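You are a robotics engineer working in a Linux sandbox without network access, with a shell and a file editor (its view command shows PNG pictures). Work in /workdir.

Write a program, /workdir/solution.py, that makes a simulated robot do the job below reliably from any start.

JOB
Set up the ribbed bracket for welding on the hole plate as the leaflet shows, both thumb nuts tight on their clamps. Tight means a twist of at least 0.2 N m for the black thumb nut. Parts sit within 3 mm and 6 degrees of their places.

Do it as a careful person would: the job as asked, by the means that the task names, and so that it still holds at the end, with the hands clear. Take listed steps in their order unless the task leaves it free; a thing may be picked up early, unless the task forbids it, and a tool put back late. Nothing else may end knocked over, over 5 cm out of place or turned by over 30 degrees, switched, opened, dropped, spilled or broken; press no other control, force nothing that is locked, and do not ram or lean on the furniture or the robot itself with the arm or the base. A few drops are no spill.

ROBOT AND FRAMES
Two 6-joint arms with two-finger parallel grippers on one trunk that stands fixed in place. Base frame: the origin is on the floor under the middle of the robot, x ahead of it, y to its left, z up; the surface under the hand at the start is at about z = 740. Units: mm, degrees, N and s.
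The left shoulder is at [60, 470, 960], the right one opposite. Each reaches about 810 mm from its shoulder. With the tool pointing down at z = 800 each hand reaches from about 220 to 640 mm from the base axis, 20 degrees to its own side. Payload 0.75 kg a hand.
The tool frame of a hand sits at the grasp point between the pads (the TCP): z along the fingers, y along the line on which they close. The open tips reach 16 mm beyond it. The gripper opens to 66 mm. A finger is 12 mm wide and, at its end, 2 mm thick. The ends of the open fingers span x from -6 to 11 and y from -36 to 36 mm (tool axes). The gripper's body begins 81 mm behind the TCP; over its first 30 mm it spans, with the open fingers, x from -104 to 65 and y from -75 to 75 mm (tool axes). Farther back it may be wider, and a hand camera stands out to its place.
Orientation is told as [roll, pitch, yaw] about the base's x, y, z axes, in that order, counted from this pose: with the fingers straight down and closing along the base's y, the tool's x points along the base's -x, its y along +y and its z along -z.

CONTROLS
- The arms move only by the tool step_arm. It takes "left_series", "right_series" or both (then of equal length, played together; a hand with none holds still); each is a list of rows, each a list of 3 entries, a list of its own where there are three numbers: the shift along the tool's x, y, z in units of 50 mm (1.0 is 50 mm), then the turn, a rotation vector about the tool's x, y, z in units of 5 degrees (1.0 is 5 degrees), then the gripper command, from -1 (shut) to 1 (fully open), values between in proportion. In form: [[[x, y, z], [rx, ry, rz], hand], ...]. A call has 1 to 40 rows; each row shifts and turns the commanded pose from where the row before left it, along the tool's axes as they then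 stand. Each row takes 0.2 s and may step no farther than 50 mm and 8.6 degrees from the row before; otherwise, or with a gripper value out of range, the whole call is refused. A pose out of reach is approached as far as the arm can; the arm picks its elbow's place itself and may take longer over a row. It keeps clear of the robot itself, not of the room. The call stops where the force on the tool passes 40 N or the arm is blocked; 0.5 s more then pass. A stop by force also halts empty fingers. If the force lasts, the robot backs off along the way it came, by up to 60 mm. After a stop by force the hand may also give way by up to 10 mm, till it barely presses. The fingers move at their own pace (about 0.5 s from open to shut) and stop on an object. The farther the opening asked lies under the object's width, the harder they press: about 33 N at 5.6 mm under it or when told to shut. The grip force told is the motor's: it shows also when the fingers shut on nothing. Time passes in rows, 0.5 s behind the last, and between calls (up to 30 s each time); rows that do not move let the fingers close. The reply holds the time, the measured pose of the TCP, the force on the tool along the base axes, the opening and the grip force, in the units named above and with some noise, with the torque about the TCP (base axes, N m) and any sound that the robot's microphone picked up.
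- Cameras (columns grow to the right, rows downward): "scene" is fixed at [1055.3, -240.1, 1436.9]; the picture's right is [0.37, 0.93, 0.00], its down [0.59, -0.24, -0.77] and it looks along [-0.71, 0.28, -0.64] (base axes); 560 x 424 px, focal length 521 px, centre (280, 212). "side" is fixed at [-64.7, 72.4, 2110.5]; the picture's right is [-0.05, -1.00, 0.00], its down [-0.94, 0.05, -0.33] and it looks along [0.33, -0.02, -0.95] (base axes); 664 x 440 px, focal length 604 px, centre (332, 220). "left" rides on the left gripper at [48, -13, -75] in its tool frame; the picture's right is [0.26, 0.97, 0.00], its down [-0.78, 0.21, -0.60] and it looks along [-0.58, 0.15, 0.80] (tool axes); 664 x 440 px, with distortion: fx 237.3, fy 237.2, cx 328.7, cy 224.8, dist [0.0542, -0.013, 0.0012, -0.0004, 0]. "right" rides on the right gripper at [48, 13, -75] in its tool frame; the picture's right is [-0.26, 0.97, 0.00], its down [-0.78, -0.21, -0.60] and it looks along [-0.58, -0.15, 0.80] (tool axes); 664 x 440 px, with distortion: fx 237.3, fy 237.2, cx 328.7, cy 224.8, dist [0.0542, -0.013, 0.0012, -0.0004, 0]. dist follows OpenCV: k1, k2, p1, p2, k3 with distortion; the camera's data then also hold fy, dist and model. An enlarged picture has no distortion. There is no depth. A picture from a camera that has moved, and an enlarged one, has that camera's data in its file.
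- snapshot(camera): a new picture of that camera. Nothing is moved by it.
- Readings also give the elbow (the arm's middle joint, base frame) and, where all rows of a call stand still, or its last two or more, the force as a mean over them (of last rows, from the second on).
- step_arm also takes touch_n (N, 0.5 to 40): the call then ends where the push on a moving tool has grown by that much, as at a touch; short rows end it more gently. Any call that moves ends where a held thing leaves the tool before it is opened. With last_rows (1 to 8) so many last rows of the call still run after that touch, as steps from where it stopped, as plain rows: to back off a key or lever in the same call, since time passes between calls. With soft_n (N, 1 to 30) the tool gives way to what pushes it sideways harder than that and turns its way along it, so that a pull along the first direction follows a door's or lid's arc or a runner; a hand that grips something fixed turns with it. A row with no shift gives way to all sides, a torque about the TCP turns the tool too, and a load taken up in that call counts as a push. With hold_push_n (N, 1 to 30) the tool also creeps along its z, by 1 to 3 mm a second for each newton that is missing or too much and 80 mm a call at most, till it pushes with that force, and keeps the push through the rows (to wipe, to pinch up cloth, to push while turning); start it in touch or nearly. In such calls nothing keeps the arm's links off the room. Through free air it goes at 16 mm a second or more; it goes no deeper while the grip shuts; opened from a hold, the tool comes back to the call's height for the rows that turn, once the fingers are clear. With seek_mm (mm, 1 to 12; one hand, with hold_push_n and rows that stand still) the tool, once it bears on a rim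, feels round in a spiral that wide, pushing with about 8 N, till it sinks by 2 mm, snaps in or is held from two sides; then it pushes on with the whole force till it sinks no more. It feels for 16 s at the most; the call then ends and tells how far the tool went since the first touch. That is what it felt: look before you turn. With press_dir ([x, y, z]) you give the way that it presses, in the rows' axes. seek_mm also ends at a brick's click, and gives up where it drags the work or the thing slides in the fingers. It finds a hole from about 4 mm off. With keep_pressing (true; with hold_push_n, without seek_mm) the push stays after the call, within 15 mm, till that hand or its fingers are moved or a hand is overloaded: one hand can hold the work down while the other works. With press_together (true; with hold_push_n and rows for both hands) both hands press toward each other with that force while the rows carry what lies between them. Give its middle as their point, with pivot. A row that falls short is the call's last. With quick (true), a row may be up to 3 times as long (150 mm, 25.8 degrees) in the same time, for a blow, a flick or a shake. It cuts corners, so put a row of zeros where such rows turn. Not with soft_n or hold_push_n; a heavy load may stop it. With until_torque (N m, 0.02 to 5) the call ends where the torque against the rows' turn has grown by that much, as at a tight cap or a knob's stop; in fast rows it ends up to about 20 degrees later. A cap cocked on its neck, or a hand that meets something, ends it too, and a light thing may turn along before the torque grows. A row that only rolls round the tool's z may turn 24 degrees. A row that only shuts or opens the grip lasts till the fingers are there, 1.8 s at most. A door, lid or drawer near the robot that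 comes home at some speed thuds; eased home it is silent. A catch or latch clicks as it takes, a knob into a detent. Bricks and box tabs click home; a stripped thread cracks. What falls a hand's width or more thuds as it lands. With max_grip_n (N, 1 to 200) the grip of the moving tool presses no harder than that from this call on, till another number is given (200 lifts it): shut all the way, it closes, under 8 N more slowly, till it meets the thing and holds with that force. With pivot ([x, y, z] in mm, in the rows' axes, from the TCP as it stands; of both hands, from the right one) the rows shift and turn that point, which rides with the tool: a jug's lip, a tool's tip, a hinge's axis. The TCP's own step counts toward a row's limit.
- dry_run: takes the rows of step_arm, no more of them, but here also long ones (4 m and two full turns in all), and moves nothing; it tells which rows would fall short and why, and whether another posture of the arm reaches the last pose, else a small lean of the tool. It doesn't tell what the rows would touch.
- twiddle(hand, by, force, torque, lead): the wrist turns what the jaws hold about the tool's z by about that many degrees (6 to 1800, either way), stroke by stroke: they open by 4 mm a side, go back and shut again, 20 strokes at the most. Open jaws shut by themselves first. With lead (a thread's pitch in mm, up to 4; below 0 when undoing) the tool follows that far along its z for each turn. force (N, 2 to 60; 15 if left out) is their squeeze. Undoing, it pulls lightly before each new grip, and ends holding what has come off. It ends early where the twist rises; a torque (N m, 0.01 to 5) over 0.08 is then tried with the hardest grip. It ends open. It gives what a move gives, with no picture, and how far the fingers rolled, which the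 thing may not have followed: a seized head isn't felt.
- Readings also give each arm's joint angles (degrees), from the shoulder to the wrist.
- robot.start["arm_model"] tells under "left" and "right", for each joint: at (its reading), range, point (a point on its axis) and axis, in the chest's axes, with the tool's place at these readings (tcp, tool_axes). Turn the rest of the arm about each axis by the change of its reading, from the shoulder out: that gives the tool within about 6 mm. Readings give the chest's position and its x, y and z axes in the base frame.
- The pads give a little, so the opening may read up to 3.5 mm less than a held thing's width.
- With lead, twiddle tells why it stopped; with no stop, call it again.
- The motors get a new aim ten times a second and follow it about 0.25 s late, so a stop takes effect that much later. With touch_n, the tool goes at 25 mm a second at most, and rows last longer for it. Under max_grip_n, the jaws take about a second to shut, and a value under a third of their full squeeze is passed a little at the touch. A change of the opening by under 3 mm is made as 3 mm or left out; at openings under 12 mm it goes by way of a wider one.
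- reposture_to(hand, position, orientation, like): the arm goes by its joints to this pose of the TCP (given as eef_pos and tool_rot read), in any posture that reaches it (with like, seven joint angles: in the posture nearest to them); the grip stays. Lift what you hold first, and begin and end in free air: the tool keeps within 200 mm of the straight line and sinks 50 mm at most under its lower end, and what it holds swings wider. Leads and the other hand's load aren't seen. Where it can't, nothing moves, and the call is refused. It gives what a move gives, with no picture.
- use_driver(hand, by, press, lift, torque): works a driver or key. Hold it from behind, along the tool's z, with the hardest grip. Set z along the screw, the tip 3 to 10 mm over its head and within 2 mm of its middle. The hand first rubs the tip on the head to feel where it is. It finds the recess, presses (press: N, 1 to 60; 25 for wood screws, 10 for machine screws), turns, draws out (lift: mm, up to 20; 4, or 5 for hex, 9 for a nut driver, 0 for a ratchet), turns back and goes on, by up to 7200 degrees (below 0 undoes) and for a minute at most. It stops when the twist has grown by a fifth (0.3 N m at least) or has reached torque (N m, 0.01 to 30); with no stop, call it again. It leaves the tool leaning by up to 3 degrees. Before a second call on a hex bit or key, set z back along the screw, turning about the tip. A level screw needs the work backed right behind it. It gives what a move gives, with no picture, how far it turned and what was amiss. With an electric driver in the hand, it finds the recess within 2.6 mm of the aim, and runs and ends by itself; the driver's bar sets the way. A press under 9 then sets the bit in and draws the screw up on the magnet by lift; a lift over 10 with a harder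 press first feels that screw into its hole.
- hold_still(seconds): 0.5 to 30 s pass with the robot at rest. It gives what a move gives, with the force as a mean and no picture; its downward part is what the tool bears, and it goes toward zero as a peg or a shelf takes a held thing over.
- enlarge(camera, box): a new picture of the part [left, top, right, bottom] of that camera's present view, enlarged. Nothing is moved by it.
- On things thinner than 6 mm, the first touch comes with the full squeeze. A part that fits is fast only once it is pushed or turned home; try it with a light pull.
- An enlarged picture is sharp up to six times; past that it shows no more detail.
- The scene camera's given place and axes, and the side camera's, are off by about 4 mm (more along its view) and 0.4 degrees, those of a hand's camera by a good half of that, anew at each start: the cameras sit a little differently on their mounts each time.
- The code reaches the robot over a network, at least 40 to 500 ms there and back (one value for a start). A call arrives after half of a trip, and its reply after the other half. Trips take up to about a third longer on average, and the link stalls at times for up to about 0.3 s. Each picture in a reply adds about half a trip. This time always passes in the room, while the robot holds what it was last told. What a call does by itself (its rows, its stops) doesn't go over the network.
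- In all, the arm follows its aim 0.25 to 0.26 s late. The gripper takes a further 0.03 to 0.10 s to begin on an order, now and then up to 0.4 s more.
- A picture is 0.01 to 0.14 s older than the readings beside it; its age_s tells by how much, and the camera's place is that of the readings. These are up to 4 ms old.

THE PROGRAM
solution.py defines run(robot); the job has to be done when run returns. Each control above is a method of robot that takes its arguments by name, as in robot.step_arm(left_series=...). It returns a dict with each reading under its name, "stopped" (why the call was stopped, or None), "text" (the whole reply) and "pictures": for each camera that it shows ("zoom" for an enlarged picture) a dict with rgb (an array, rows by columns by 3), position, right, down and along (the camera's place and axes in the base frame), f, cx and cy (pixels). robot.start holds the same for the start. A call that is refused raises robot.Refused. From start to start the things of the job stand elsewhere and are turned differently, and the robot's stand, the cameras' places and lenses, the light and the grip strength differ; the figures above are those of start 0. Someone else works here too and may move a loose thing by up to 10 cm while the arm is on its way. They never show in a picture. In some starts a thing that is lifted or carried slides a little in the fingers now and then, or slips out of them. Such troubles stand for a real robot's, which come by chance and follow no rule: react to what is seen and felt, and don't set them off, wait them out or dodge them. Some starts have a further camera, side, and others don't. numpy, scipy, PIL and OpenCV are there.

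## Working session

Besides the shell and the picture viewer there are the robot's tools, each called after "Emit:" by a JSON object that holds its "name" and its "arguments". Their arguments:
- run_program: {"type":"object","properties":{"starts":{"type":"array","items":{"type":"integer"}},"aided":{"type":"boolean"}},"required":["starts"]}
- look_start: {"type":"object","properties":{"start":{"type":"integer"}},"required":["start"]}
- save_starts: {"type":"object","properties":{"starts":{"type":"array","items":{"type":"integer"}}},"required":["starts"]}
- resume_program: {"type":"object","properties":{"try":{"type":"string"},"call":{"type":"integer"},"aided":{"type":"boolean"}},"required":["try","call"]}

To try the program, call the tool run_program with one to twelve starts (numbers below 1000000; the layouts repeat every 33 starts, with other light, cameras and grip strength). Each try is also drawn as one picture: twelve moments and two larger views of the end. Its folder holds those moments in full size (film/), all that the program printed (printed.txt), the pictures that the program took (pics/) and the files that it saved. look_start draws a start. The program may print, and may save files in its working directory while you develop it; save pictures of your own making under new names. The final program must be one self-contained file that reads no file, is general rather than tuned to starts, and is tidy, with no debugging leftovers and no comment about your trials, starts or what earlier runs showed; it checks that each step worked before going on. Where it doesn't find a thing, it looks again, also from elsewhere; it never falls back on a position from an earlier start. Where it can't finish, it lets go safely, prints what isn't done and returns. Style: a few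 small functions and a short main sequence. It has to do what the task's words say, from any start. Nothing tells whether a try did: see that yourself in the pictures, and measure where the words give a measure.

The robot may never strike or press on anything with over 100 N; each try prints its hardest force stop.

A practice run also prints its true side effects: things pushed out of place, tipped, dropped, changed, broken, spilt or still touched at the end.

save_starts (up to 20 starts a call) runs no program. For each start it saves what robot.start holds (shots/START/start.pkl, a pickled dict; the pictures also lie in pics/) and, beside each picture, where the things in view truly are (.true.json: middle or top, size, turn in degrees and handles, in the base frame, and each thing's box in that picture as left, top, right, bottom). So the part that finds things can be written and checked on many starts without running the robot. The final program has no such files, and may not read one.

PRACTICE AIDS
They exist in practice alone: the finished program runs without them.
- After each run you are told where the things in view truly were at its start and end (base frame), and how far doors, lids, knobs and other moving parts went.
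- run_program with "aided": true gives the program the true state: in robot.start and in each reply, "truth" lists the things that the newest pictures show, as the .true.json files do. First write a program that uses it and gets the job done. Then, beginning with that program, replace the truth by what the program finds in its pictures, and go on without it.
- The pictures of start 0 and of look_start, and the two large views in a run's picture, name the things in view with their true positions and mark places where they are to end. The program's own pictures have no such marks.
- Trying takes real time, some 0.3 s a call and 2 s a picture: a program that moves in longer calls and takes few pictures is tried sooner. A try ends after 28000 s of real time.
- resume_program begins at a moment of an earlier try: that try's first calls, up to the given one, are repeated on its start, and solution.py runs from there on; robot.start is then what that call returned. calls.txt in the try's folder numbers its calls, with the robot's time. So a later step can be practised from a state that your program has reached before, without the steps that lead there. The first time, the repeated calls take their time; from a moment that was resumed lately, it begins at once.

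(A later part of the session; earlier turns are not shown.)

```bash
cd /workdir; ls; wc -l src/*; cat src/a_geometry.py src/b_things.py
```

```text
__pycache__
build.py
dev.py
exp
kin.py
lg.sh
mont.py
ov.py
pics
rp.py
runs
shots
solution.py
src
start0
tmp
   213 src/a_geometry.py
   247 src/b_things.py
   222 src/c_vision.py
   317 src/d_arm.py
   218 src/e_cell.py
   105 src/f_find.py
   192 src/g_plan.py
   459 src/h_job.py
   193 src/z_debug.py
  2166 total
"""Sets up the ribbed bracket on the hole plate, as the leaflet shows.

Things are found by laying edge models of them on camera pictures. All poses are 4 x 4 matrices in the station's
frame: origin in the middle of the hole plate's top, x away from the robot, y along the plate, z up; mm and degrees.
"""
import copy
import itertools
from contextlib import suppress

import cv2
import numpy as np
from numpy.linalg import inv, norm
from scipy.spatial import ConvexHull, cKDTree
from scipy.spatial.transform import Rotation

# ---------------------------------------------------------------- poses

UP = np.array([0.0, 0.0, 1.0])
SAME = np.eye(4)


def rot(vector):
    return Rotation.from_rotvec(np.radians(vector)).as_matrix()


def rotvec(matrix):
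    return np.degrees(Rotation.from_matrix(matrix).as_rotvec())


def frame(axes=np.eye(3), origin=(0, 0, 0)):
    pose = np.eye(4)
    pose[:3, :3], pose[:3, 3] = axes, origin
    return pose


def shift(*offset):
    return frame(origin=offset)


def turn(axis, degrees):
    """A turn about axis 0, 1 or 2; an array of angles gives an array of turns."""
    radians, i, j = np.radians(degrees), (axis + 1) % 3, (axis + 2) % 3
    pose = np.tile(SAME, (*np.shape(radians), 1, 1))
    pose[..., i, i] = pose[..., j, j] = np.cos(radians)
    pose[..., j, i], pose[..., i, j] = np.sin(radians), -np.sin(radians)
    return pose


def apply(pose, points):
    """The points moved by a pose, or by each of an array of poses."""
    origin = pose[..., None, :3, 3] if pose.ndim > 2 else pose[:3, 3]
    return np.asarray(points, float) @ np.swapaxes(pose[..., :3, :3], -1, -2) + origin


def unit(vectors):
    return vectors / np.maximum(norm(vectors, axis=-1, keepdims=True), 1e-9)


def motion(step, about=np.zeros(3)):
    """The motion of a step (shift, rotation vector) that turns about the given point."""
    return frame(rot(step[3:]), about + step[:3]) @ shift(*-about)


def gap(start, end):
    """The step (shift, rotation vector) that leads from one pose to another."""
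    return np.r_[end[:3, 3] - start[:3, 3], rotvec(end[:3, :3] @ start[:3, :3].T)]


def angle(a, b):
    return np.degrees(np.arccos(np.clip((a * b).sum(-1), -1, 1)))


def ramp(value, start, full):
    """0 up to start, 1 at full, and growing on from there."""
    return np.maximum((value - start) / (full - start), 0)


def doubt(shifts, turns, axes=SAME):
    """A spread: one column for each way in which a pose may be off by one sigma, along and about the given axes."""
    return np.kron(np.eye(2), axes[:3, :3]) * np.r_[np.broadcast_to(shifts, 3), np.broadcast_to(turns, 3)]


# ---------------------------------------------------------------- shapes

def outline(length, width, radius=0.0, x=0.0, y=0.0):
    """A rectangle with rounded corners, anticlockwise."""
    steps = np.linspace(0, 90, 7) if radius else [45]
    return np.array([(x + sx * (length / 2 - radius) + radius * np.cos(np.radians(90 * k + a)),
                      y + sy * (width / 2 - radius) + radius * np.sin(np.radians(90 * k + a)))
                     for k, (sx, sy) in enumerate([(1, 1), (-1, 1), (-1, -1), (1, -1)]) for a in steps])


def circle(diameter, x=0.0, y=0.0):
    a = np.linspace(0, 2 * np.pi, 40, endpoint=False)
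    return np.c_[x + diameter / 2 * np.cos(a), y + diameter / 2 * np.sin(a)]


def side_normals(loop):
    along = unit(np.roll(loop, -1, 0) - loop)
    return np.c_[along[:, 1], -along[:, 0], np.zeros(len(loop))]


def inset(loop, by):
    after = side_normals(loop)[:, :2]
    before = np.roll(after, 1, 0)
    return loop - by * (after + before) / (1 + (after * before).sum(1, keepdims=True))


class Slab:
    """Loops (points, lower chamfer, upper chamfer) extruded from z0 to z1; all but the first are holes."""
    CELL, RIM = 0.2, 8.0

    def __init__(self, loops, z0, z1, place=SAME):
        self.loops = [(p if i == 0 else p[::-1], lo, hi) for i, (p, lo, hi) in enumerate(loops)]
        self.z0, self.z1, self.place = z0, z1, place
        self.low, self.high = np.r_[loops[0][0].min(0), z0], np.r_[loops[0][0].max(0), z1]
        self.fields = [self.field([inset(p, (lo, 0, hi)[k]) for p, lo, hi in self.loops]) for k in range(3)]

    def field(self, loops):
        size = np.ceil((self.high - self.low + 2 * self.RIM)[:2] / self.CELL).astype(int) + 1
        solid = np.zeros(size[::-1], np.uint8)
        corners = [np.round((p - self.low[:2] + self.RIM) / self.CELL * 16).astype(np.int32) for p in loops]
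        cv2.fillPoly(solid, corners, 1, shift=4)
        return (cv2.distanceTransform(1 - solid, cv2.DIST_L2, 5) - cv2.distanceTransform(solid, cv2.DIST_L2, 5)) * self.CELL

    def distance(self, points):
        """Signed distance of points given in the slab's own frame."""
        flat = points[..., :2] - self.low[:2] + self.RIM
        near = np.clip(flat, 0, (np.array(self.fields[0].shape[::-1]) - 1) * self.CELL)
        col, row = np.moveaxis(np.round(near / self.CELL).astype(int), -1, 0)
        lower, middle, upper = (f[row, col] for f in self.fields)
        under, over = self.z0 - points[..., 2], points[..., 2] - self.z1
        return np.maximum.reduce([middle + norm(flat - near, axis=-1), under, over,
                                  (lower + under) * 0.707, (upper + over) * 0.707])

    def hides(self, points, eye):
        """Which of the points it hides from the eye (both in its own frame)."""
        rays = eye - points + 1e-9
        a, b = (self.low - points) / rays, (self.high - points) / rays
        enter, leave = np.minimum(a, b).max(1).clip(0), np.maximum(a, b).min(1).clip(None, 1)
        hidden = enter < leave
        share = enter[hidden, None] + (leave - enter)[hidden, None] * np.linspace(0.12, 0.995, 14) ** 2
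        hidden[hidden] = (self.distance(points[hidden, None] + share[..., None] * rays[hidden, None]) < -0.05).any(1)
        return hidden

    def solid(self):
        """Points that fill it, 2 mm apart at most."""
        axes = [np.linspace(lo + 0.2, hi - 0.2, int((hi - lo) / 2) + 2) for lo, hi in zip(self.low, self.high)]
        points = np.stack(np.meshgrid(*axes), -1).reshape(-1, 3)
        return apply(self.place, points[self.distance(points) < 0.4])

    def edges(self, spacing):
        """Samples of its edges, as rows of: point, tangent, the two faces' normals, 1 for a crease."""
        rows = []
        for loop, lo, hi in self.loops:
            walls = side_normals(loop)
            for z, chamfer, cap in ((self.z0, lo, -UP), (self.z1, hi, UP)):
                caps, bevels = np.tile(cap, (len(loop), 1)), unit(walls + cap)
                rims = [(0, 0, walls, caps)] if not chamfer else [(chamfer, 0, bevels, caps), (0, chamfer, walls, bevels)]
                for inward, back, first, second in rims:
                    rows.append(rim_samples(inset(loop, inward), z - cap[2] * back, first, second, spacing))
            height = self.z1 - hi - self.z0 - lo
            count = max(1, round(height / spacing))
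            for z in self.z0 + lo + height * (np.arange(count) + 0.5) / count:
                before = np.roll(walls, 1, 0)
                rows.append(np.c_[loop, np.full(len(loop), z), np.tile(UP, (len(loop), 1)), walls, before,
                                  (walls * before).sum(1) < 0.85])
        rows = np.vstack(rows)
        axes = [rows[:, k:k + 3] @ self.place[:3, :3].T for k in (3, 6, 9)]
        return np.c_[apply(self.place, rows[:, :3]), *axes, rows[:, 12]]


def rim_samples(loop, z, first, second, spacing):
    sides = np.roll(loop, -1, 0) - loop
    lengths = norm(sides, axis=1)
    ends = np.cumsum(lengths)
    count = max(12, round(ends[-1] / spacing))
    at = (np.arange(count) + 0.37) * ends[-1] / count
    k = np.searchsorted(ends, at)
    points = loop[k] + unit(sides[k]) * (at - ends[k] + lengths[k])[:, None]
    return np.c_[points, np.full(count, z), unit(sides[k]), np.zeros(count), first[k], second[k], np.ones(count)]


class Shape:
    """A rigid body made of slabs."""

    def __init__(self, *slabs, spacing=1.2):
        self.slabs = slabs
        self.edges = np.vstack([slab.edges(spacing) for slab in slabs])
        self.solid = np.vstack([slab.solid() for slab in slabs])
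        self.corners = self.edges[ConvexHull(self.edges[:, :3]).vertices, :3]
        self.middle = self.solid.mean(0)
        self.radius = norm(self.corners - self.middle, axis=1).max()

    def distance(self, points):
        return np.min([slab.distance(apply(inv(slab.place), points)) for slab in self.slabs], axis=0)

    def hides(self, pose, points, eye):
        backs = [inv(pose @ slab.place) for slab in self.slabs]
        return np.any([slab.hides(apply(b, points), apply(b, eye)) for slab, b in zip(self.slabs, backs)], axis=0)


def hull_points(corners, spacing):
    """Points that cover the surface of the corners' convex hull."""
    points = [corners]
    for a, b, c in corners[ConvexHull(corners).simplices]:
        count = int(norm([a - b, b - c, c - a], axis=1).max() / spacing) + 1
        shares = np.array([(i, j) for i in range(count + 1) for j in range(count + 1 - i)]) / count
        points.append(a + shares @ [b - a, c - a])
    points = np.vstack(points)
    return points[np.unique(np.round(points / spacing), axis=0, return_index=True)[1]]


# ---------------------------------------------------------------- the gripper (tool axes)

TIP = np.array([3.0, 0.0, 16.0])
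OPEN = 66.0
FINGER = [(16, -2, 8, 0, 3), (-15, -13.5, 14.5, 3, 16.5), (-34, -21, 19, 4.8, 22), (-43, -26, 28, 5.7, 24),
          (-53, -30, 29, 6.5, 25), (-72, -25, 22, 7, 26)]  # sections: z, x from, x to, y from, y to
BODY = [([(-26, -72), (24, -72), (32, -94), (32, -101), (-36, -101), (-36, -94)], 76),
        ([(-40, -100), (-104, -92), (-116, -118), (-74, -139), (-40, -133)], 25),
        ([(20, -86), (46, -75), (57, -69), (66, -84), (52, -93), (20, -93)], 22),
        ([(-36, -101), (20, -101), (38, -135), (38, -200), (-30, -200)], 32)]  # outlines in x and z, half widths
FINGER_BLOCKS = [(np.array([(x, side * y, z) for z, *span in pair for x in span[:2] for y in span[2:]], float), side)
                 for pair in zip(FINGER, FINGER[1:]) for side in (-1, 1)]
BLOCKS = FINGER_BLOCKS + [(np.array([(x, y, z) for x, z in loop for y in (-half, half)], float), 0) for loop, half in BODY]
SKIN = np.vstack([np.c_[points, np.full(len(points), side)] for corners, side in BLOCKS
                  for points in [hull_points(corners, np.interp(corners[:, 2].max(), [-100, -30, 16], [18, 10, 4]))]])
SKIN_ROOM = np.minimum((TIP[2] - SKIN[:, 2]) * 0.06, 6)


def gripper_skin(opening):
    """Points on the gripper at an opening, or at each of an array of openings."""
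    return SKIN[:, :3] + np.multiply.outer(opening, np.outer(SKIN[:, 3], [0, 0.5, 0]))


HULL = gripper_skin(OPEN)[ConvexHull(gripper_skin(OPEN)).vertices]


class Fingertips:
    """The edges of the open fingertips that the hand's own camera sees; it can be fitted like a Shape."""

    def __init__(self):
        lines = [((7.8, 0, 16), (-1.6, 0, 16), 12), ((-1.6, 0, 16), (-21.9, 5.6, -40), 50), ((7.8, 3.1, 16), (14.2, 16.4, -15), 30)]
        rows = []
        for side, (start, end, count) in itertools.product((-1, 1), lines):
            start, end = ((np.array(p) + [0, OPEN / 2, 0]) * [1, side, 1] for p in (start, end))
            rows += [np.r_[start + share * (end - start), unit(end - start), UP, -UP, 1] for share in np.linspace(0.08, 0.92, count)]
        self.edges = np.array(rows)

    def hides(self, pose, points, eye):
        return np.zeros(len(points), bool)


# ---------------------------------------------------------------- the station and the parts

TABLE = -25.0
ACROSS = turn(2, 90)
ON_EDGE = turn(0, 90)
DOWN = turn(1, 180)
STUD_HEIGHT = 28.6

HOLE_PLATE = Shape(Slab([(outline(140, 290, 5), 0, 0)] + [(circle(16.3, x, y), 0, 1.05) for x in (-50, 0, 50)
                                                          for y in range(-125, 126, 50) if x or abs(y) < 100], TABLE, 0),
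                   *(Slab([(circle(8, 0, y), 0, 1.1)], 0, STUD_HEIGHT) for y in (-125, 125)), spacing=2)
RACK_SLOTS = {"web": [shift(-20, 290, -15.5) @ ACROSS], "rib": [shift(58, 290 + y, -20) for y in (-66, -22, 22, 66)]}
FURNITURE = [(25, 290, 150, 200, 5), (-20, 290, 14, 112, 24), *((58, 290 + y, 58, 14, 22) for y in (-66, -22, 22, 66)),
             (-140, 220, 44, 220, 10), (-150, 35.5, 93, 19, 10), (-15, -265, 300, 16, 10), (-15, -355, 300, 16, 10)]  # x, y, sizes
FURNITURE_BLOCKS = [np.array([(*corner, TABLE + z) for corner in outline(length, width, 0, x, y) for z in (0, height)])
                    for x, y, length, width, height in FURNITURE]
LEAFLET_BLOCK = np.array([(x, y, z) for x, z in ((230, TABLE), (330, TABLE), (350, 200)) for y in (-260, 260)])
TABLE_AREA = np.array([(-250, -560), (290, 560)])


def plate_shape(length, thickness, hole, hole_at, slotted):
    holes = [(circle(hole, x), 0.75, 0.75) for x in (-hole_at, hole_at)]
    slots = [(outline(20.4, 4.4, 0, x), 0.75, 0.75) for x in (-32, 32) if slotted]
    return Shape(Slab([(outline(length, 56, 5), 0, 0), *holes, *slots], 0, thickness), spacing=1.6)


def sheet_shape(half):
    """An upright sheet, 4 mm thick, from the right half of its outline."""
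    half = np.array(half, float)
    return Shape(Slab([(np.vstack([half, half[::-1] * [-1, 1]]), 0.15, 0.15)], -1.95, 1.95, ON_EDGE))


def web_shape():
    tab = [(22, 0), (22, -3.5), (23, -4.5), (41, -4.5), (42, -3.5), (42, 0)]
    slot = [(3.7, 50), (2.3, 48.6), (2.3, 24.7), (-2.3, 24.7), (-2.3, 48.6), (-3.7, 50)]
    return sheet_shape([*tab, (62, 0), (62, 50), *((48 + x, z) for x, z in slot), *((x, 50 - z) for x, z in tab[::-1]),
                        *((16 + x, z) for x, z in slot)])


class Grasp:
    """A way to hold a part: the tool's pose in the part's frame, the width held and what speaks against it."""

    def __init__(self, point, closing, pitch, depth, width, cost, slack=13):
        self.pose = shift(*point) @ closing @ turn(1, pitch) @ DOWN @ shift(*(depth * UP - TIP))
        self.point, self.width, self.cost = np.array(point, float), width, cost
        self.opening = min(width + slack, OPEN)

    def slipped(self, pose):
        """The same grasp with the tool in another pose on the part."""
        grasp = copy.copy(self)
        grasp.pose = pose
        return grasp


def pinches(point, width, depth=3.0, closing=SAME, cost=0.0, pitches=range(-180, 180, 10)):
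    """Grasps that close along the y of the closing axes, leaning about that line by each of the pitches."""
    return [Grasp(point, closing, pitch, depth, width, cost) for pitch in pitches]


def nips(top, width, closing=SAME):
    """Shallow, leaning grasps at a part's top, for where the fingers have no room to get further down."""
    return [Grasp(top + higher * UP, closing, side * pitch, 4.5, width, 3 + higher, 9)
            for higher in (-2.5, 0, 2) for side in (-1, 1) for pitch in range(25, 56, 5)]


def edge_pinches(point, width, thickness, closing=SAME, cost=0.0):
    """Grasps across a plate from the z side of the closing axes, the fingertips level with its far face or past it."""
    return [Grasp(point, closing, pitch, (thickness / 2 + past - 5 * abs(np.sin(lean))) / np.cos(lean), width, cost + shallow)
            for pitch in range(-55, 56, 5) for lean in [np.radians(pitch)] for past, shallow in ((-0.6, 3), (3, 0.5), (5.5, 0))]


class Kind:
    """What is known of a kind of part.

    turns: its symmetries; rests: the attitudes in which it can lie, the usual one first; entry: the height over its
    place at which it meets its mate; play: the sideways error allowed there; drop: how far it may slide down by itself;
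    holes: the middles of the holes in its upper face.
    """

    def __init__(self, name, shape, mass, tint, turns, rests, grasps, entry, play, drop=0.0, holes=()):
        self.name, self.shape, self.mass, self.tint, self.turns = name, shape, mass, tint, np.array(turns)
        self.entry, self.play, self.drop, self.holes = entry, play, drop, np.array(holes, float)
        self.rests = [shift(*-apply(rest, shape.middle)[:2], -apply(rest, shape.corners)[:, 2].min()) @ rest for rest in rests]
        self.height = apply(self.rests[0], shape.corners)[:, 2].max()
        self.grasps = [grasp for grasp in grasps if self.admits(grasp)]
        self.costs = np.array([grasp.cost for grasp in self.grasps])

    def admits(self, grasp):
        skin = apply(grasp.pose, gripper_skin(grasp.width + 3))
        return (self.shape.distance(skin) > 0.3 + SKIN_ROOM * (SKIN[:, 3] == 0)).all()


def plate_kind(name, length, thickness, hole, hole_at, mass, tint, entry, play, drop):
    grasps = [grasp for x in (0, -7, 7, -14, 14, -24, 24)
              for grasp in edge_pinches((x, 0, thickness / 2), 56, thickness, cost=(x / 12) ** 2)]
    return Kind(name, plate_shape(length, thickness, hole, hole_at, tint == "steel"), mass, tint, HALF_TURNS, [SAME], grasps,
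                entry, play, drop, holes=[(x, 0, thickness) for x in (-hole_at, hole_at)])


def sheet_grasps(places, spans):
    """Grasps by the faces at the given places, and by the edges (closing axes, width) for a sheet that lies flat."""
    faces = [grasp for x, z in places for grasp in pinches((x, 0, z), 4, 5, cost=abs(x) / 30, pitches=range(-90, 91, 5))]
    return faces + [grasp for closing, width in spans for side in (0, 180)
                    for grasp in edge_pinches((0, 0, 25), width, 4, ON_EDGE @ turn(0, side) @ closing, cost=3)[::3]]


def round_grasps(diameter, middle, top):
    return pinches((0, 0, middle), diameter, 3, pitches=range(-180, 180, 5)) + nips(top * UP, diameter)


def clamp_grasps():
    """Grasps across the strap clamp's width, length and thickness."""
    return (pinches((6, 0, 15.5), 24, 3) + pinches((6, 0, 15.5), 24, 3, turn(2, 180)) + nips(np.array([6, 0, 21]), 24)
            + [grasp for closing in (ACROSS, inv(ACROSS)) for z in (15, 17.5) for grasp in pinches((8.5, 0, z), 55, 2, closing, 3)]
            + [grasp for side in (90, -90) for grasp in pinches((10, 0, 15), 12, 3, turn(0, side), cost=3)])


HALF_TURNS = turn(2, [0, 180])
SPINS = turn(2, np.arange(0, 360, 15))
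LYING, UPTURNED = turn(1, 90), turn(1, 180)
FLAT = [turn(0, 90)]

PIN = Kind("locating pin", Shape(Slab([(circle(16), 1.5, 1.5)], 0, 52)), 0.08, "brass",
           [*SPINS, *(shift(0, 0, 52) @ UPTURNED @ SPINS)], [SAME, LYING], pinches((0, 0, 40), 16, 4), 25, 1.4, drop=4)
COPPER = plate_kind("copper plate", 200, 4, 16.5, 75, 0.39, "copper", 27, 1.4, 6)
FOOT = plate_kind("foot plate", 200, 5, 16.5, 75, 0.41, "steel", 23, 1.4, 6)
TOP = plate_kind("top plate", 150, 6, 12.5, 59, 0.37, "steel", 4.5, 0.8, 0)
CLAMP = Kind("strap clamp", Shape(Slab([(outline(55, 24, 3, 8.5), 0, 0), (circle(8.5), 0.6, 0.6)], 9, 21),
                                  Slab([(outline(8.5, 22, 0, -14.5), 0, 0)], 0, 9)), 0.1, "orange",
             [SAME], [turn(1, 11), turn(0, 90), turn(0, -90), UPTURNED, turn(1, -90)],
             clamp_grasps(), STUD_HEIGHT - 9, 1.1, 6, holes=[(0, 0, 21)])
NUT = Kind("thumb nut", Shape(Slab([(circle(27.4), 0, 0), (circle(8.4), 0, 0.5)], 5, 16),
                              Slab([(circle(18), 0, 0), (circle(8.4), 0.5, 0)], 0, 5)), 0.04, "black",
           SPINS, [SAME, LYING], round_grasps(27.4, 11, 16), STUD_HEIGHT - 21, 0.8, holes=[(0, 0, 16)])
WEB = Kind("web", web_shape(), 0.19, "steel", HALF_TURNS, FLAT,
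           sheet_grasps([(0, 35), (-30, 37), (30, 37)], [(SAME, 50)]), 4.5, 0.8)
RIB = Kind("rib", sheet_shape([(2.3, 25.3), (2.3, 1.4), (3.7, 0), (27, 0), (27, 50)]), 0.08, "steel", HALF_TURNS,
           FLAT, sheet_grasps([(0, 39), (-13, 39), (13, 39)], [(SAME, 50), (ACROSS, 54), (inv(ACROSS), 54)]), 50, 1.0)
BOSS = Kind("weld boss", Shape(Slab([(circle(22), 0, 0.8), (circle(8), 0, 0.6)], 0, 14),
                               Slab([(circle(12), 1.2, 0), (circle(8), 0.3, 0)], -6, 0)), 0.04, "steel",
            SPINS, [SAME, LYING], round_grasps(22, 8, 14), 6, 1.0, holes=[(0, 0, 14)])

LEAFLET = [(PIN, [shift(0, y, TABLE) for y in (-75, 75)]),
           (COPPER, [ACROSS]),
           (FOOT, [shift(0, 0, 4) @ ACROSS]),
           (CLAMP, [shift(0, -125, 0) @ ACROSS, shift(0, 125, 0) @ inv(ACROSS)]),
           (NUT, [shift(0, y, 21) for y in (-125, 125)]),
           (WEB, [shift(0, 0, 9) @ ACROSS]),
           (RIB, [shift(0, y, 9) for y in (-48, -16, 16, 48)]),
           (TOP, [shift(0, 0, 59) @ ACROSS]),
           (BOSS, [shift(0, y, 65) for y in (-59, 59)])]


class Part:
    """One part: its pose (None while it is lost), the pose that it was lost from, and the place that it is fitted in."""

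    def __init__(self, kind):
        self.kind, self.failures, self.tight = kind, 0, False
        self.pose = self.last_pose = self.place = None

    def lose(self):
        self.pose, self.last_pose = None, self.pose

    @property
    def body(self):
        return self.kind.shape, self.pose

    @property
    def middle(self):
        return apply(self.pose, self.kind.shape.middle)


def spins_freely(kind, pose):
    return len(kind.turns) > 2 and abs(pose[2, 2]) > 0.95


def nearest_twin(kind, place, pose):
    """Of the poses that count as the place, the one nearest to the given pose."""
    twin = min(place @ kind.turns, key=lambda twin: norm(gap(twin, pose)[3:]))
    return twin @ turn(2, gap(SAME, inv(twin) @ pose)[5]) if spins_freely(kind, twin) else twin


def misfit(kind, pose, place):
    """How far a part's corners are from where they are in the place: sideways, and in height."""
    offsets = abs(apply(pose, kind.shape.corners) - apply(nearest_twin(kind, place, pose), kind.shape.corners))
    return norm(offsets[:, :2], axis=1).max(), offsets[:, 2].max()


def sits(part, place):
    return max(misfit(part.kind, part.pose, place)) < 2.5


def engaged(part, place):
    """Whether a part is on or in its mate, so that it only has to be pushed or screwed further down."""
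    sideways, upward = (np.inf, np.inf) if place is None else misfit(part.kind, part.pose, place)
    return sideways < 4 and upward < part.kind.entry + (3 if part.kind is NUT else -6)


class Mishap(Exception):
    """A step did not go as planned."""


class Halt(Mishap):
    """The robot has stopped a move."""
```

```bash
cd /workdir; cat src/c_vision.py
```

```text
# ---------------------------------------------------------------- pictures and model fitting

BINS = 8
RANDOM = np.random.default_rng(1)


class View:
    """An undistorted picture, where it was taken from, and which of it the robot's blocks (sets of corners) hide."""

    def __init__(self, picture, pose, blocks=()):
        self.rgb, self.pose = picture["rgb"], pose
        self.f, self.centre = picture["f"], np.array([picture["cx"], picture["cy"]]) - 0.5
        self.image = cv2.GaussianBlur(np.log(self.rgb.astype(np.float32) + 30), (0, 0), 0.9)
        self.clear, self.maps = self.mask(blocks, 2 + int(self.f / 80)), {}

    def mask(self, blocks, rim):
        """A picture of 0 where the blocks are, with a rim of so many pixels, and of 1 elsewhere."""
        mask = np.pad(np.ones(np.subtract(self.rgb.shape[:2], 6), np.uint8), 3)
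        for corners in blocks:
            if apply(inv(self.pose), corners)[:, 2].min() > 5:
                hull = cv2.convexHull(self.pixels(corners).astype(np.int32))
                cv2.polylines(cv2.fillConvexPoly(mask, hull, 0), [hull], True, 0, rim)
        return mask

    def pixels(self, points):
        local = apply(inv(self.pose), points)
        return local[..., :2] / np.maximum(local[..., 2:], 1.0) * self.f + self.centre

    def index(self, pixels):
        rows, cols = self.clear.shape
        return (pixels[..., 1] + 0.5).clip(0, rows - 1).astype(int), (pixels[..., 0] + 0.5).clip(0, cols - 1).astype(int)

    def sees(self, points):
        return self.clear[self.index(self.pixels(points))] > 0

    def colours(self, points):
        return np.exp(self.image[self.index(self.pixels(points))]) - 29

    def scale(self, point):
        """Pixels to the mm."""
        return self.f / norm(point - self.pose[:3, 3])

    def edge_map(self, slack):
        """For each direction, how clear an edge lies within slack pixels: 0 to 255."""
        if 0 not in self.maps:
            dx, dy = cv2.Sobel(self.image, -1, 1, 0) / 8, cv2.Sobel(self.image, -1, 0, 1) / 8
            xx, xy, yy = (cv2.GaussianBlur((a * b).mean(2), (0, 0), 0.8) for a, b in ((dx, dx), (dx, dy), (dy, dy)))
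            power = np.sqrt(np.hypot(xx - yy, 2 * xy))
            sharp = np.maximum(power - cv2.GaussianBlur(power, (0, 0), 2.5) - 0.4 * np.median(power), 0)
            twice = np.arctan2(2 * xy, xx - yy)
            clarity = 255 * sharp / (sharp + 0.006) * self.clear
            self.maps[0] = [(clarity * np.maximum(np.cos(twice - 2 * np.pi * k / BINS), 0) ** 2).astype(np.uint8) for k in range(BINS)]
        if slack not in self.maps:
            disc = cv2.getStructuringElement(cv2.MORPH_ELLIPSE, (2 * slack - 1,) * 2)
            self.maps[slack] = np.stack([cv2.GaussianBlur(cv2.dilate(m, disc), (0, 0), 0.6 * slack) for m in self.maps[0]])
        return self.maps[slack]

    def nearest_edges(self, pixels, normals, reach):
        """Offset along the normal to the nearest edge, and that edge's strength from 0 to 1."""
        steps = np.arange(-reach - 4, reach + 4.1, 0.5)
        lines = pixels[:, None] + steps[:, None] * normals[:, None]
        across = normals[:, None, ::-1] * [1, -1]
        profile = sum(cv2.remap(self.image, (lines + k * across).astype(np.float32), None, cv2.INTER_LINEAR,
                                borderMode=cv2.BORDER_REPLICATE) for k in (-1.5, 0, 1.5)) / 3
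        slope = np.sqrt(((profile[:, 2:] - profile[:, :-2]) ** 2).mean(2))
        left, mid, right = slope[:, 6:-8], slope[:, 7:-7], slope[:, 8:-6]
        sharp = np.maximum(mid - np.minimum(slope[:, 1:-13], slope[:, 13:-1]) - 0.002, 0)
        strength = sharp / (sharp + 0.008) * ((mid >= left) & (mid > right))
        offsets = steps[8:-8] + 0.25 * (left - right) / np.minimum(left - 2 * mid + right, -1e-9)
        best = np.argmax(strength * np.exp(-(steps[8:-8] / reach) ** 2), axis=1)
        rows = np.arange(len(pixels))
        return offsets[rows, best].clip(-reach, reach), strength[rows, best]


def visible_edges(view, bodies, others=(), most=1200):
    """Points, pixels and picture normals of those edges of the bodies (shape, pose) that the view should show."""
    eye, found = view.pose[:3, 3], []
    for shape, pose in bodies:
        edges, local_eye = shape.edges, apply(inv(pose), eye)
        sight = local_eye - edges[:, :3]
        first, second = (sight * edges[:, 6:9]).sum(1) > 0, (sight * edges[:, 9:12]).sum(1) > 0
        edges = edges[np.where(edges[:, 12] > 0, first | second, first ^ second)]
        lifted = edges[:, :3] + 0.3 * unit(edges[:, 6:9] + edges[:, 9:12])
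        found.append(np.c_[apply(pose, edges[:, :3]), edges[:, 3:6] @ pose[:3, :3].T, apply(pose, lifted)])
    found = np.vstack(found)
    pixels = view.pixels(found[:, :3])
    along = view.pixels(found[:, :3] + found[:, 3:6]) - pixels
    length = norm(along, axis=1)
    keep = np.flatnonzero((view.clear[view.index(pixels)] > 0) & (RANDOM.random(len(found)) < length / min(1.5, np.median(length))))
    keep = thinned(keep, 2 * most)
    for shape, pose in [*bodies, *others]:
        keep = keep[~shape.hides(pose, found[keep, 6:], eye)]
    keep = thinned(keep, most)
    return found[keep, :3], pixels[keep], unit(along[keep])[:, ::-1] * [1, -1]


def thinned(items, most):
    return items[np.linspace(0, len(items) - 1, min(most, len(items))).astype(int)]


def direction_bins(normals):
    return np.round(np.arctan2(normals[..., 1], normals[..., 0]) / np.pi * BINS).astype(int) % BINS


def pixel_rates(view, points, about, spread):
    """How the points' pixels move with each column of spread, a step (shift, rotation vector) of one sigma."""
    moves = spread[:3].T + np.cross(np.radians(spread[3:].T), (points - about)[:, None])
    return (view.pixels(points[:, None] + 0.01 * moves) - view.pixels(points)[:, None]) / 0.01


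def search_steps(view, pixels, normals, rates):
    """The few steps, in sigmas, that lay the most edge samples on edges: a coarse-to-fine random search."""
    size, bins = rates.shape[1], direction_bins(normals)
    flat = rates.transpose(1, 0, 2).reshape(size, -1).astype(np.float32)
    metric = flat @ flat.T / len(pixels)
    width = np.sqrt(np.trace(metric))
    steps = np.vstack([np.zeros(size), RANDOM.normal(size=(int(np.clip(6 * width ** 2, 200, 2500)), size)) * 1.2])
    for slack in [s for s in (13, 8, 5, 3, 2, 1) if s <= max(2.0, width / 2.5)]:
        for _ in range(2):
            spots = pixels.astype(np.float32) + (steps.astype(np.float32) @ flat).reshape(len(steps), -1, 2)
            scores = view.edge_map(slack)[(bins, *view.index(spots))].mean(1) / 255 - 0.004 * (steps ** 2).sum(1)
            best = distinct(steps[np.argsort(-scores)[:250]], metric, slack, 8)
            jitter = np.linalg.cholesky(inv(metric * size / slack ** 2 + 2 * np.eye(size)))
            steps = np.vstack([best, *(b + RANDOM.normal(size=(70, size)) @ jitter.T for b in best)])
    return best[:3]


def distinct(steps, metric, apart, count):
    kept = []
    while len(steps) and len(kept) < count:
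        kept.append(steps[0])
        away = steps - steps[0]
        steps = steps[((away @ metric) * away).sum(1) > apart ** 2]
    return np.array(kept)


class Fit:
    """A step in sigmas of a spread, the weight (inverse covariance) that backs it, and the share of edges confirmed."""

    def __init__(self, about, spread, step=np.zeros(6), weight=np.eye(6), score=0.0, count=0):
        self.about, self.spread, self.step, self.weight, self.score, self.count = about, spread, step, weight, score, count
        self.motion = motion(spread @ step, about)


def share_confirmed(pixels, normals, confirmed):
    """The mean over edge samples: edges that fall together count once, and it takes edges that run in all directions."""
    weights = 1 / cKDTree(pixels).query_ball_point(pixels, max(3, 24 * norm(pixels.std(0)) / len(pixels)), return_length=True)
    share, facing = np.average(confirmed, weights=weights), (circle(2)[:20:3] @ normals.T) ** 4 * weights / weights.sum()
    return min(share, 0.2 + ((facing @ confirmed + 0.03 * share) / (facing.sum(1) + 0.03)).min())


def settle_fit(view, bodies, others, about, spread, step):
    """Least squares on the nearest edges, from the given step in sigmas."""
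    for reach in (3.0, 2.0):
        moved = motion(spread @ step, about)
        points, _, normals = visible_edges(view, [(shape, moved @ pose) for shape, pose in bodies], others)
        if len(points) < 12:
            return Fit(about, spread)
        points = apply(inv(moved), points)
        for _ in range(3):
            now = apply(motion(spread @ step, about), points)
            offsets, strength = view.nearest_edges(view.pixels(now), normals, reach)
            rates = (pixel_rates(view, now, about + spread[:3] @ step, spread) * normals[:, None]).sum(2)
            trust = strength / (1 + (offsets / (0.35 * reach)) ** 2) ** 2 * min(1, 300 / len(points))
            weight = (rates.T * trust) @ rates + np.eye(6)
            step = step + np.linalg.solve(weight, (rates.T * trust) @ offsets - step)
    score = share_confirmed(view.pixels(now), normals, strength * np.exp(-offsets ** 2))
    return Fit(about, spread, step, weight, score - 0.002 * step @ step, len(points))


def fit(view, bodies, about, spread, others=()):
    """Move the bodies as one, within the doubt given as spread about a point, till their edges lie on the picture's."""
    points, pixels, normals = visible_edges(view, bodies, others, most=200)
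    if len(points) < 12:
        return Fit(about, spread)
    steps = search_steps(view, pixels, normals, pixel_rates(view, points, about, spread))
    return max((settle_fit(view, bodies, others, about, spread, step) for step in steps), key=lambda f: f.score)


def fused(fits):
    """What fits of the same thing in different views tell together."""
    weight = sum(f.weight - np.eye(6) for f in fits) + np.eye(6)
    step = np.linalg.solve(weight, sum(f.weight @ f.step for f in fits))
    return Fit(fits[0].about, fits[0].spread, step, weight, np.mean([f.score for f in fits]), sum(f.count for f in fits))


def sweep(view, shape, attitudes, spots, cell):
    """Lay the shape in each attitude on each of the spots, a cell apart; the best (score, pose) of each neighbourhood."""
    tiles = spots[:, :2] // (30 + shape.radius) @ [1000, 1]
    found = []
    for tile in np.unique(tiles):
        near = spots[tiles == tile]
        centre = near.mean(0)
        edge_map = view.edge_map(min((2, 3, 5, 8, 13), key=lambda s: abs(s - 0.7 * cell * view.scale(centre))))
        options = []
        for attitude in attitudes:
            points, _, normals = visible_edges(view, [(shape, shift(*centre) @ attitude)], most=80)
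            if len(points) >= 12:
                bins, index = direction_bins(normals), view.index(view.pixels(points + (near - centre)[:, None]))
                scores = (edge_map[(bins, *index)] - 0.4 * edge_map[(bins - BINS // 2, *index)]).mean(1) / 255
                options.append((scores.max(), shift(*near[scores.argmax()]) @ attitude))
        found += sorted(options, key=lambda option: -option[0])[:2]
    return sorted(found, key=lambda option: -option[0])


def grid(low, high, cell, z=0.0):
    x, y = np.meshgrid(*(np.arange(a, b, cell) for a, b in zip(low, high)))
    return np.c_[x.ravel(), y.ravel(), np.full(x.size, z)]


def camera_pose(picture):
    return frame(Rotation.from_matrix(np.c_[picture["right"], picture["down"], picture["along"]]).as_matrix(), picture["position"])


def picture_of(robot, camera, pose, points):
    """An enlarged picture that takes in the points, from the camera that stands at the pose."""
    lens, local = robot.start["pictures"][camera], apply(inv(pose), points)
    size = np.array(lens["rgb"].shape[1::-1])
    pixels = (local[:, :2] / np.maximum(local[:, 2:], 1.0) * lens["f"] * 1.02 + [lens["cx"], lens["cy"]]).clip(0, size)
    half = size / 2 * np.clip(((np.ptp(pixels, axis=0) + 16) / size).max(), 1 / 6, 1)
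    centre = np.clip((pixels.min(0) + pixels.max(0)) / 2, half, size - half)
    return robot.enlarge(camera=camera, box=[round(v) for v in (*(centre - half), *(centre + half))])["pictures"]["zoom"]
```

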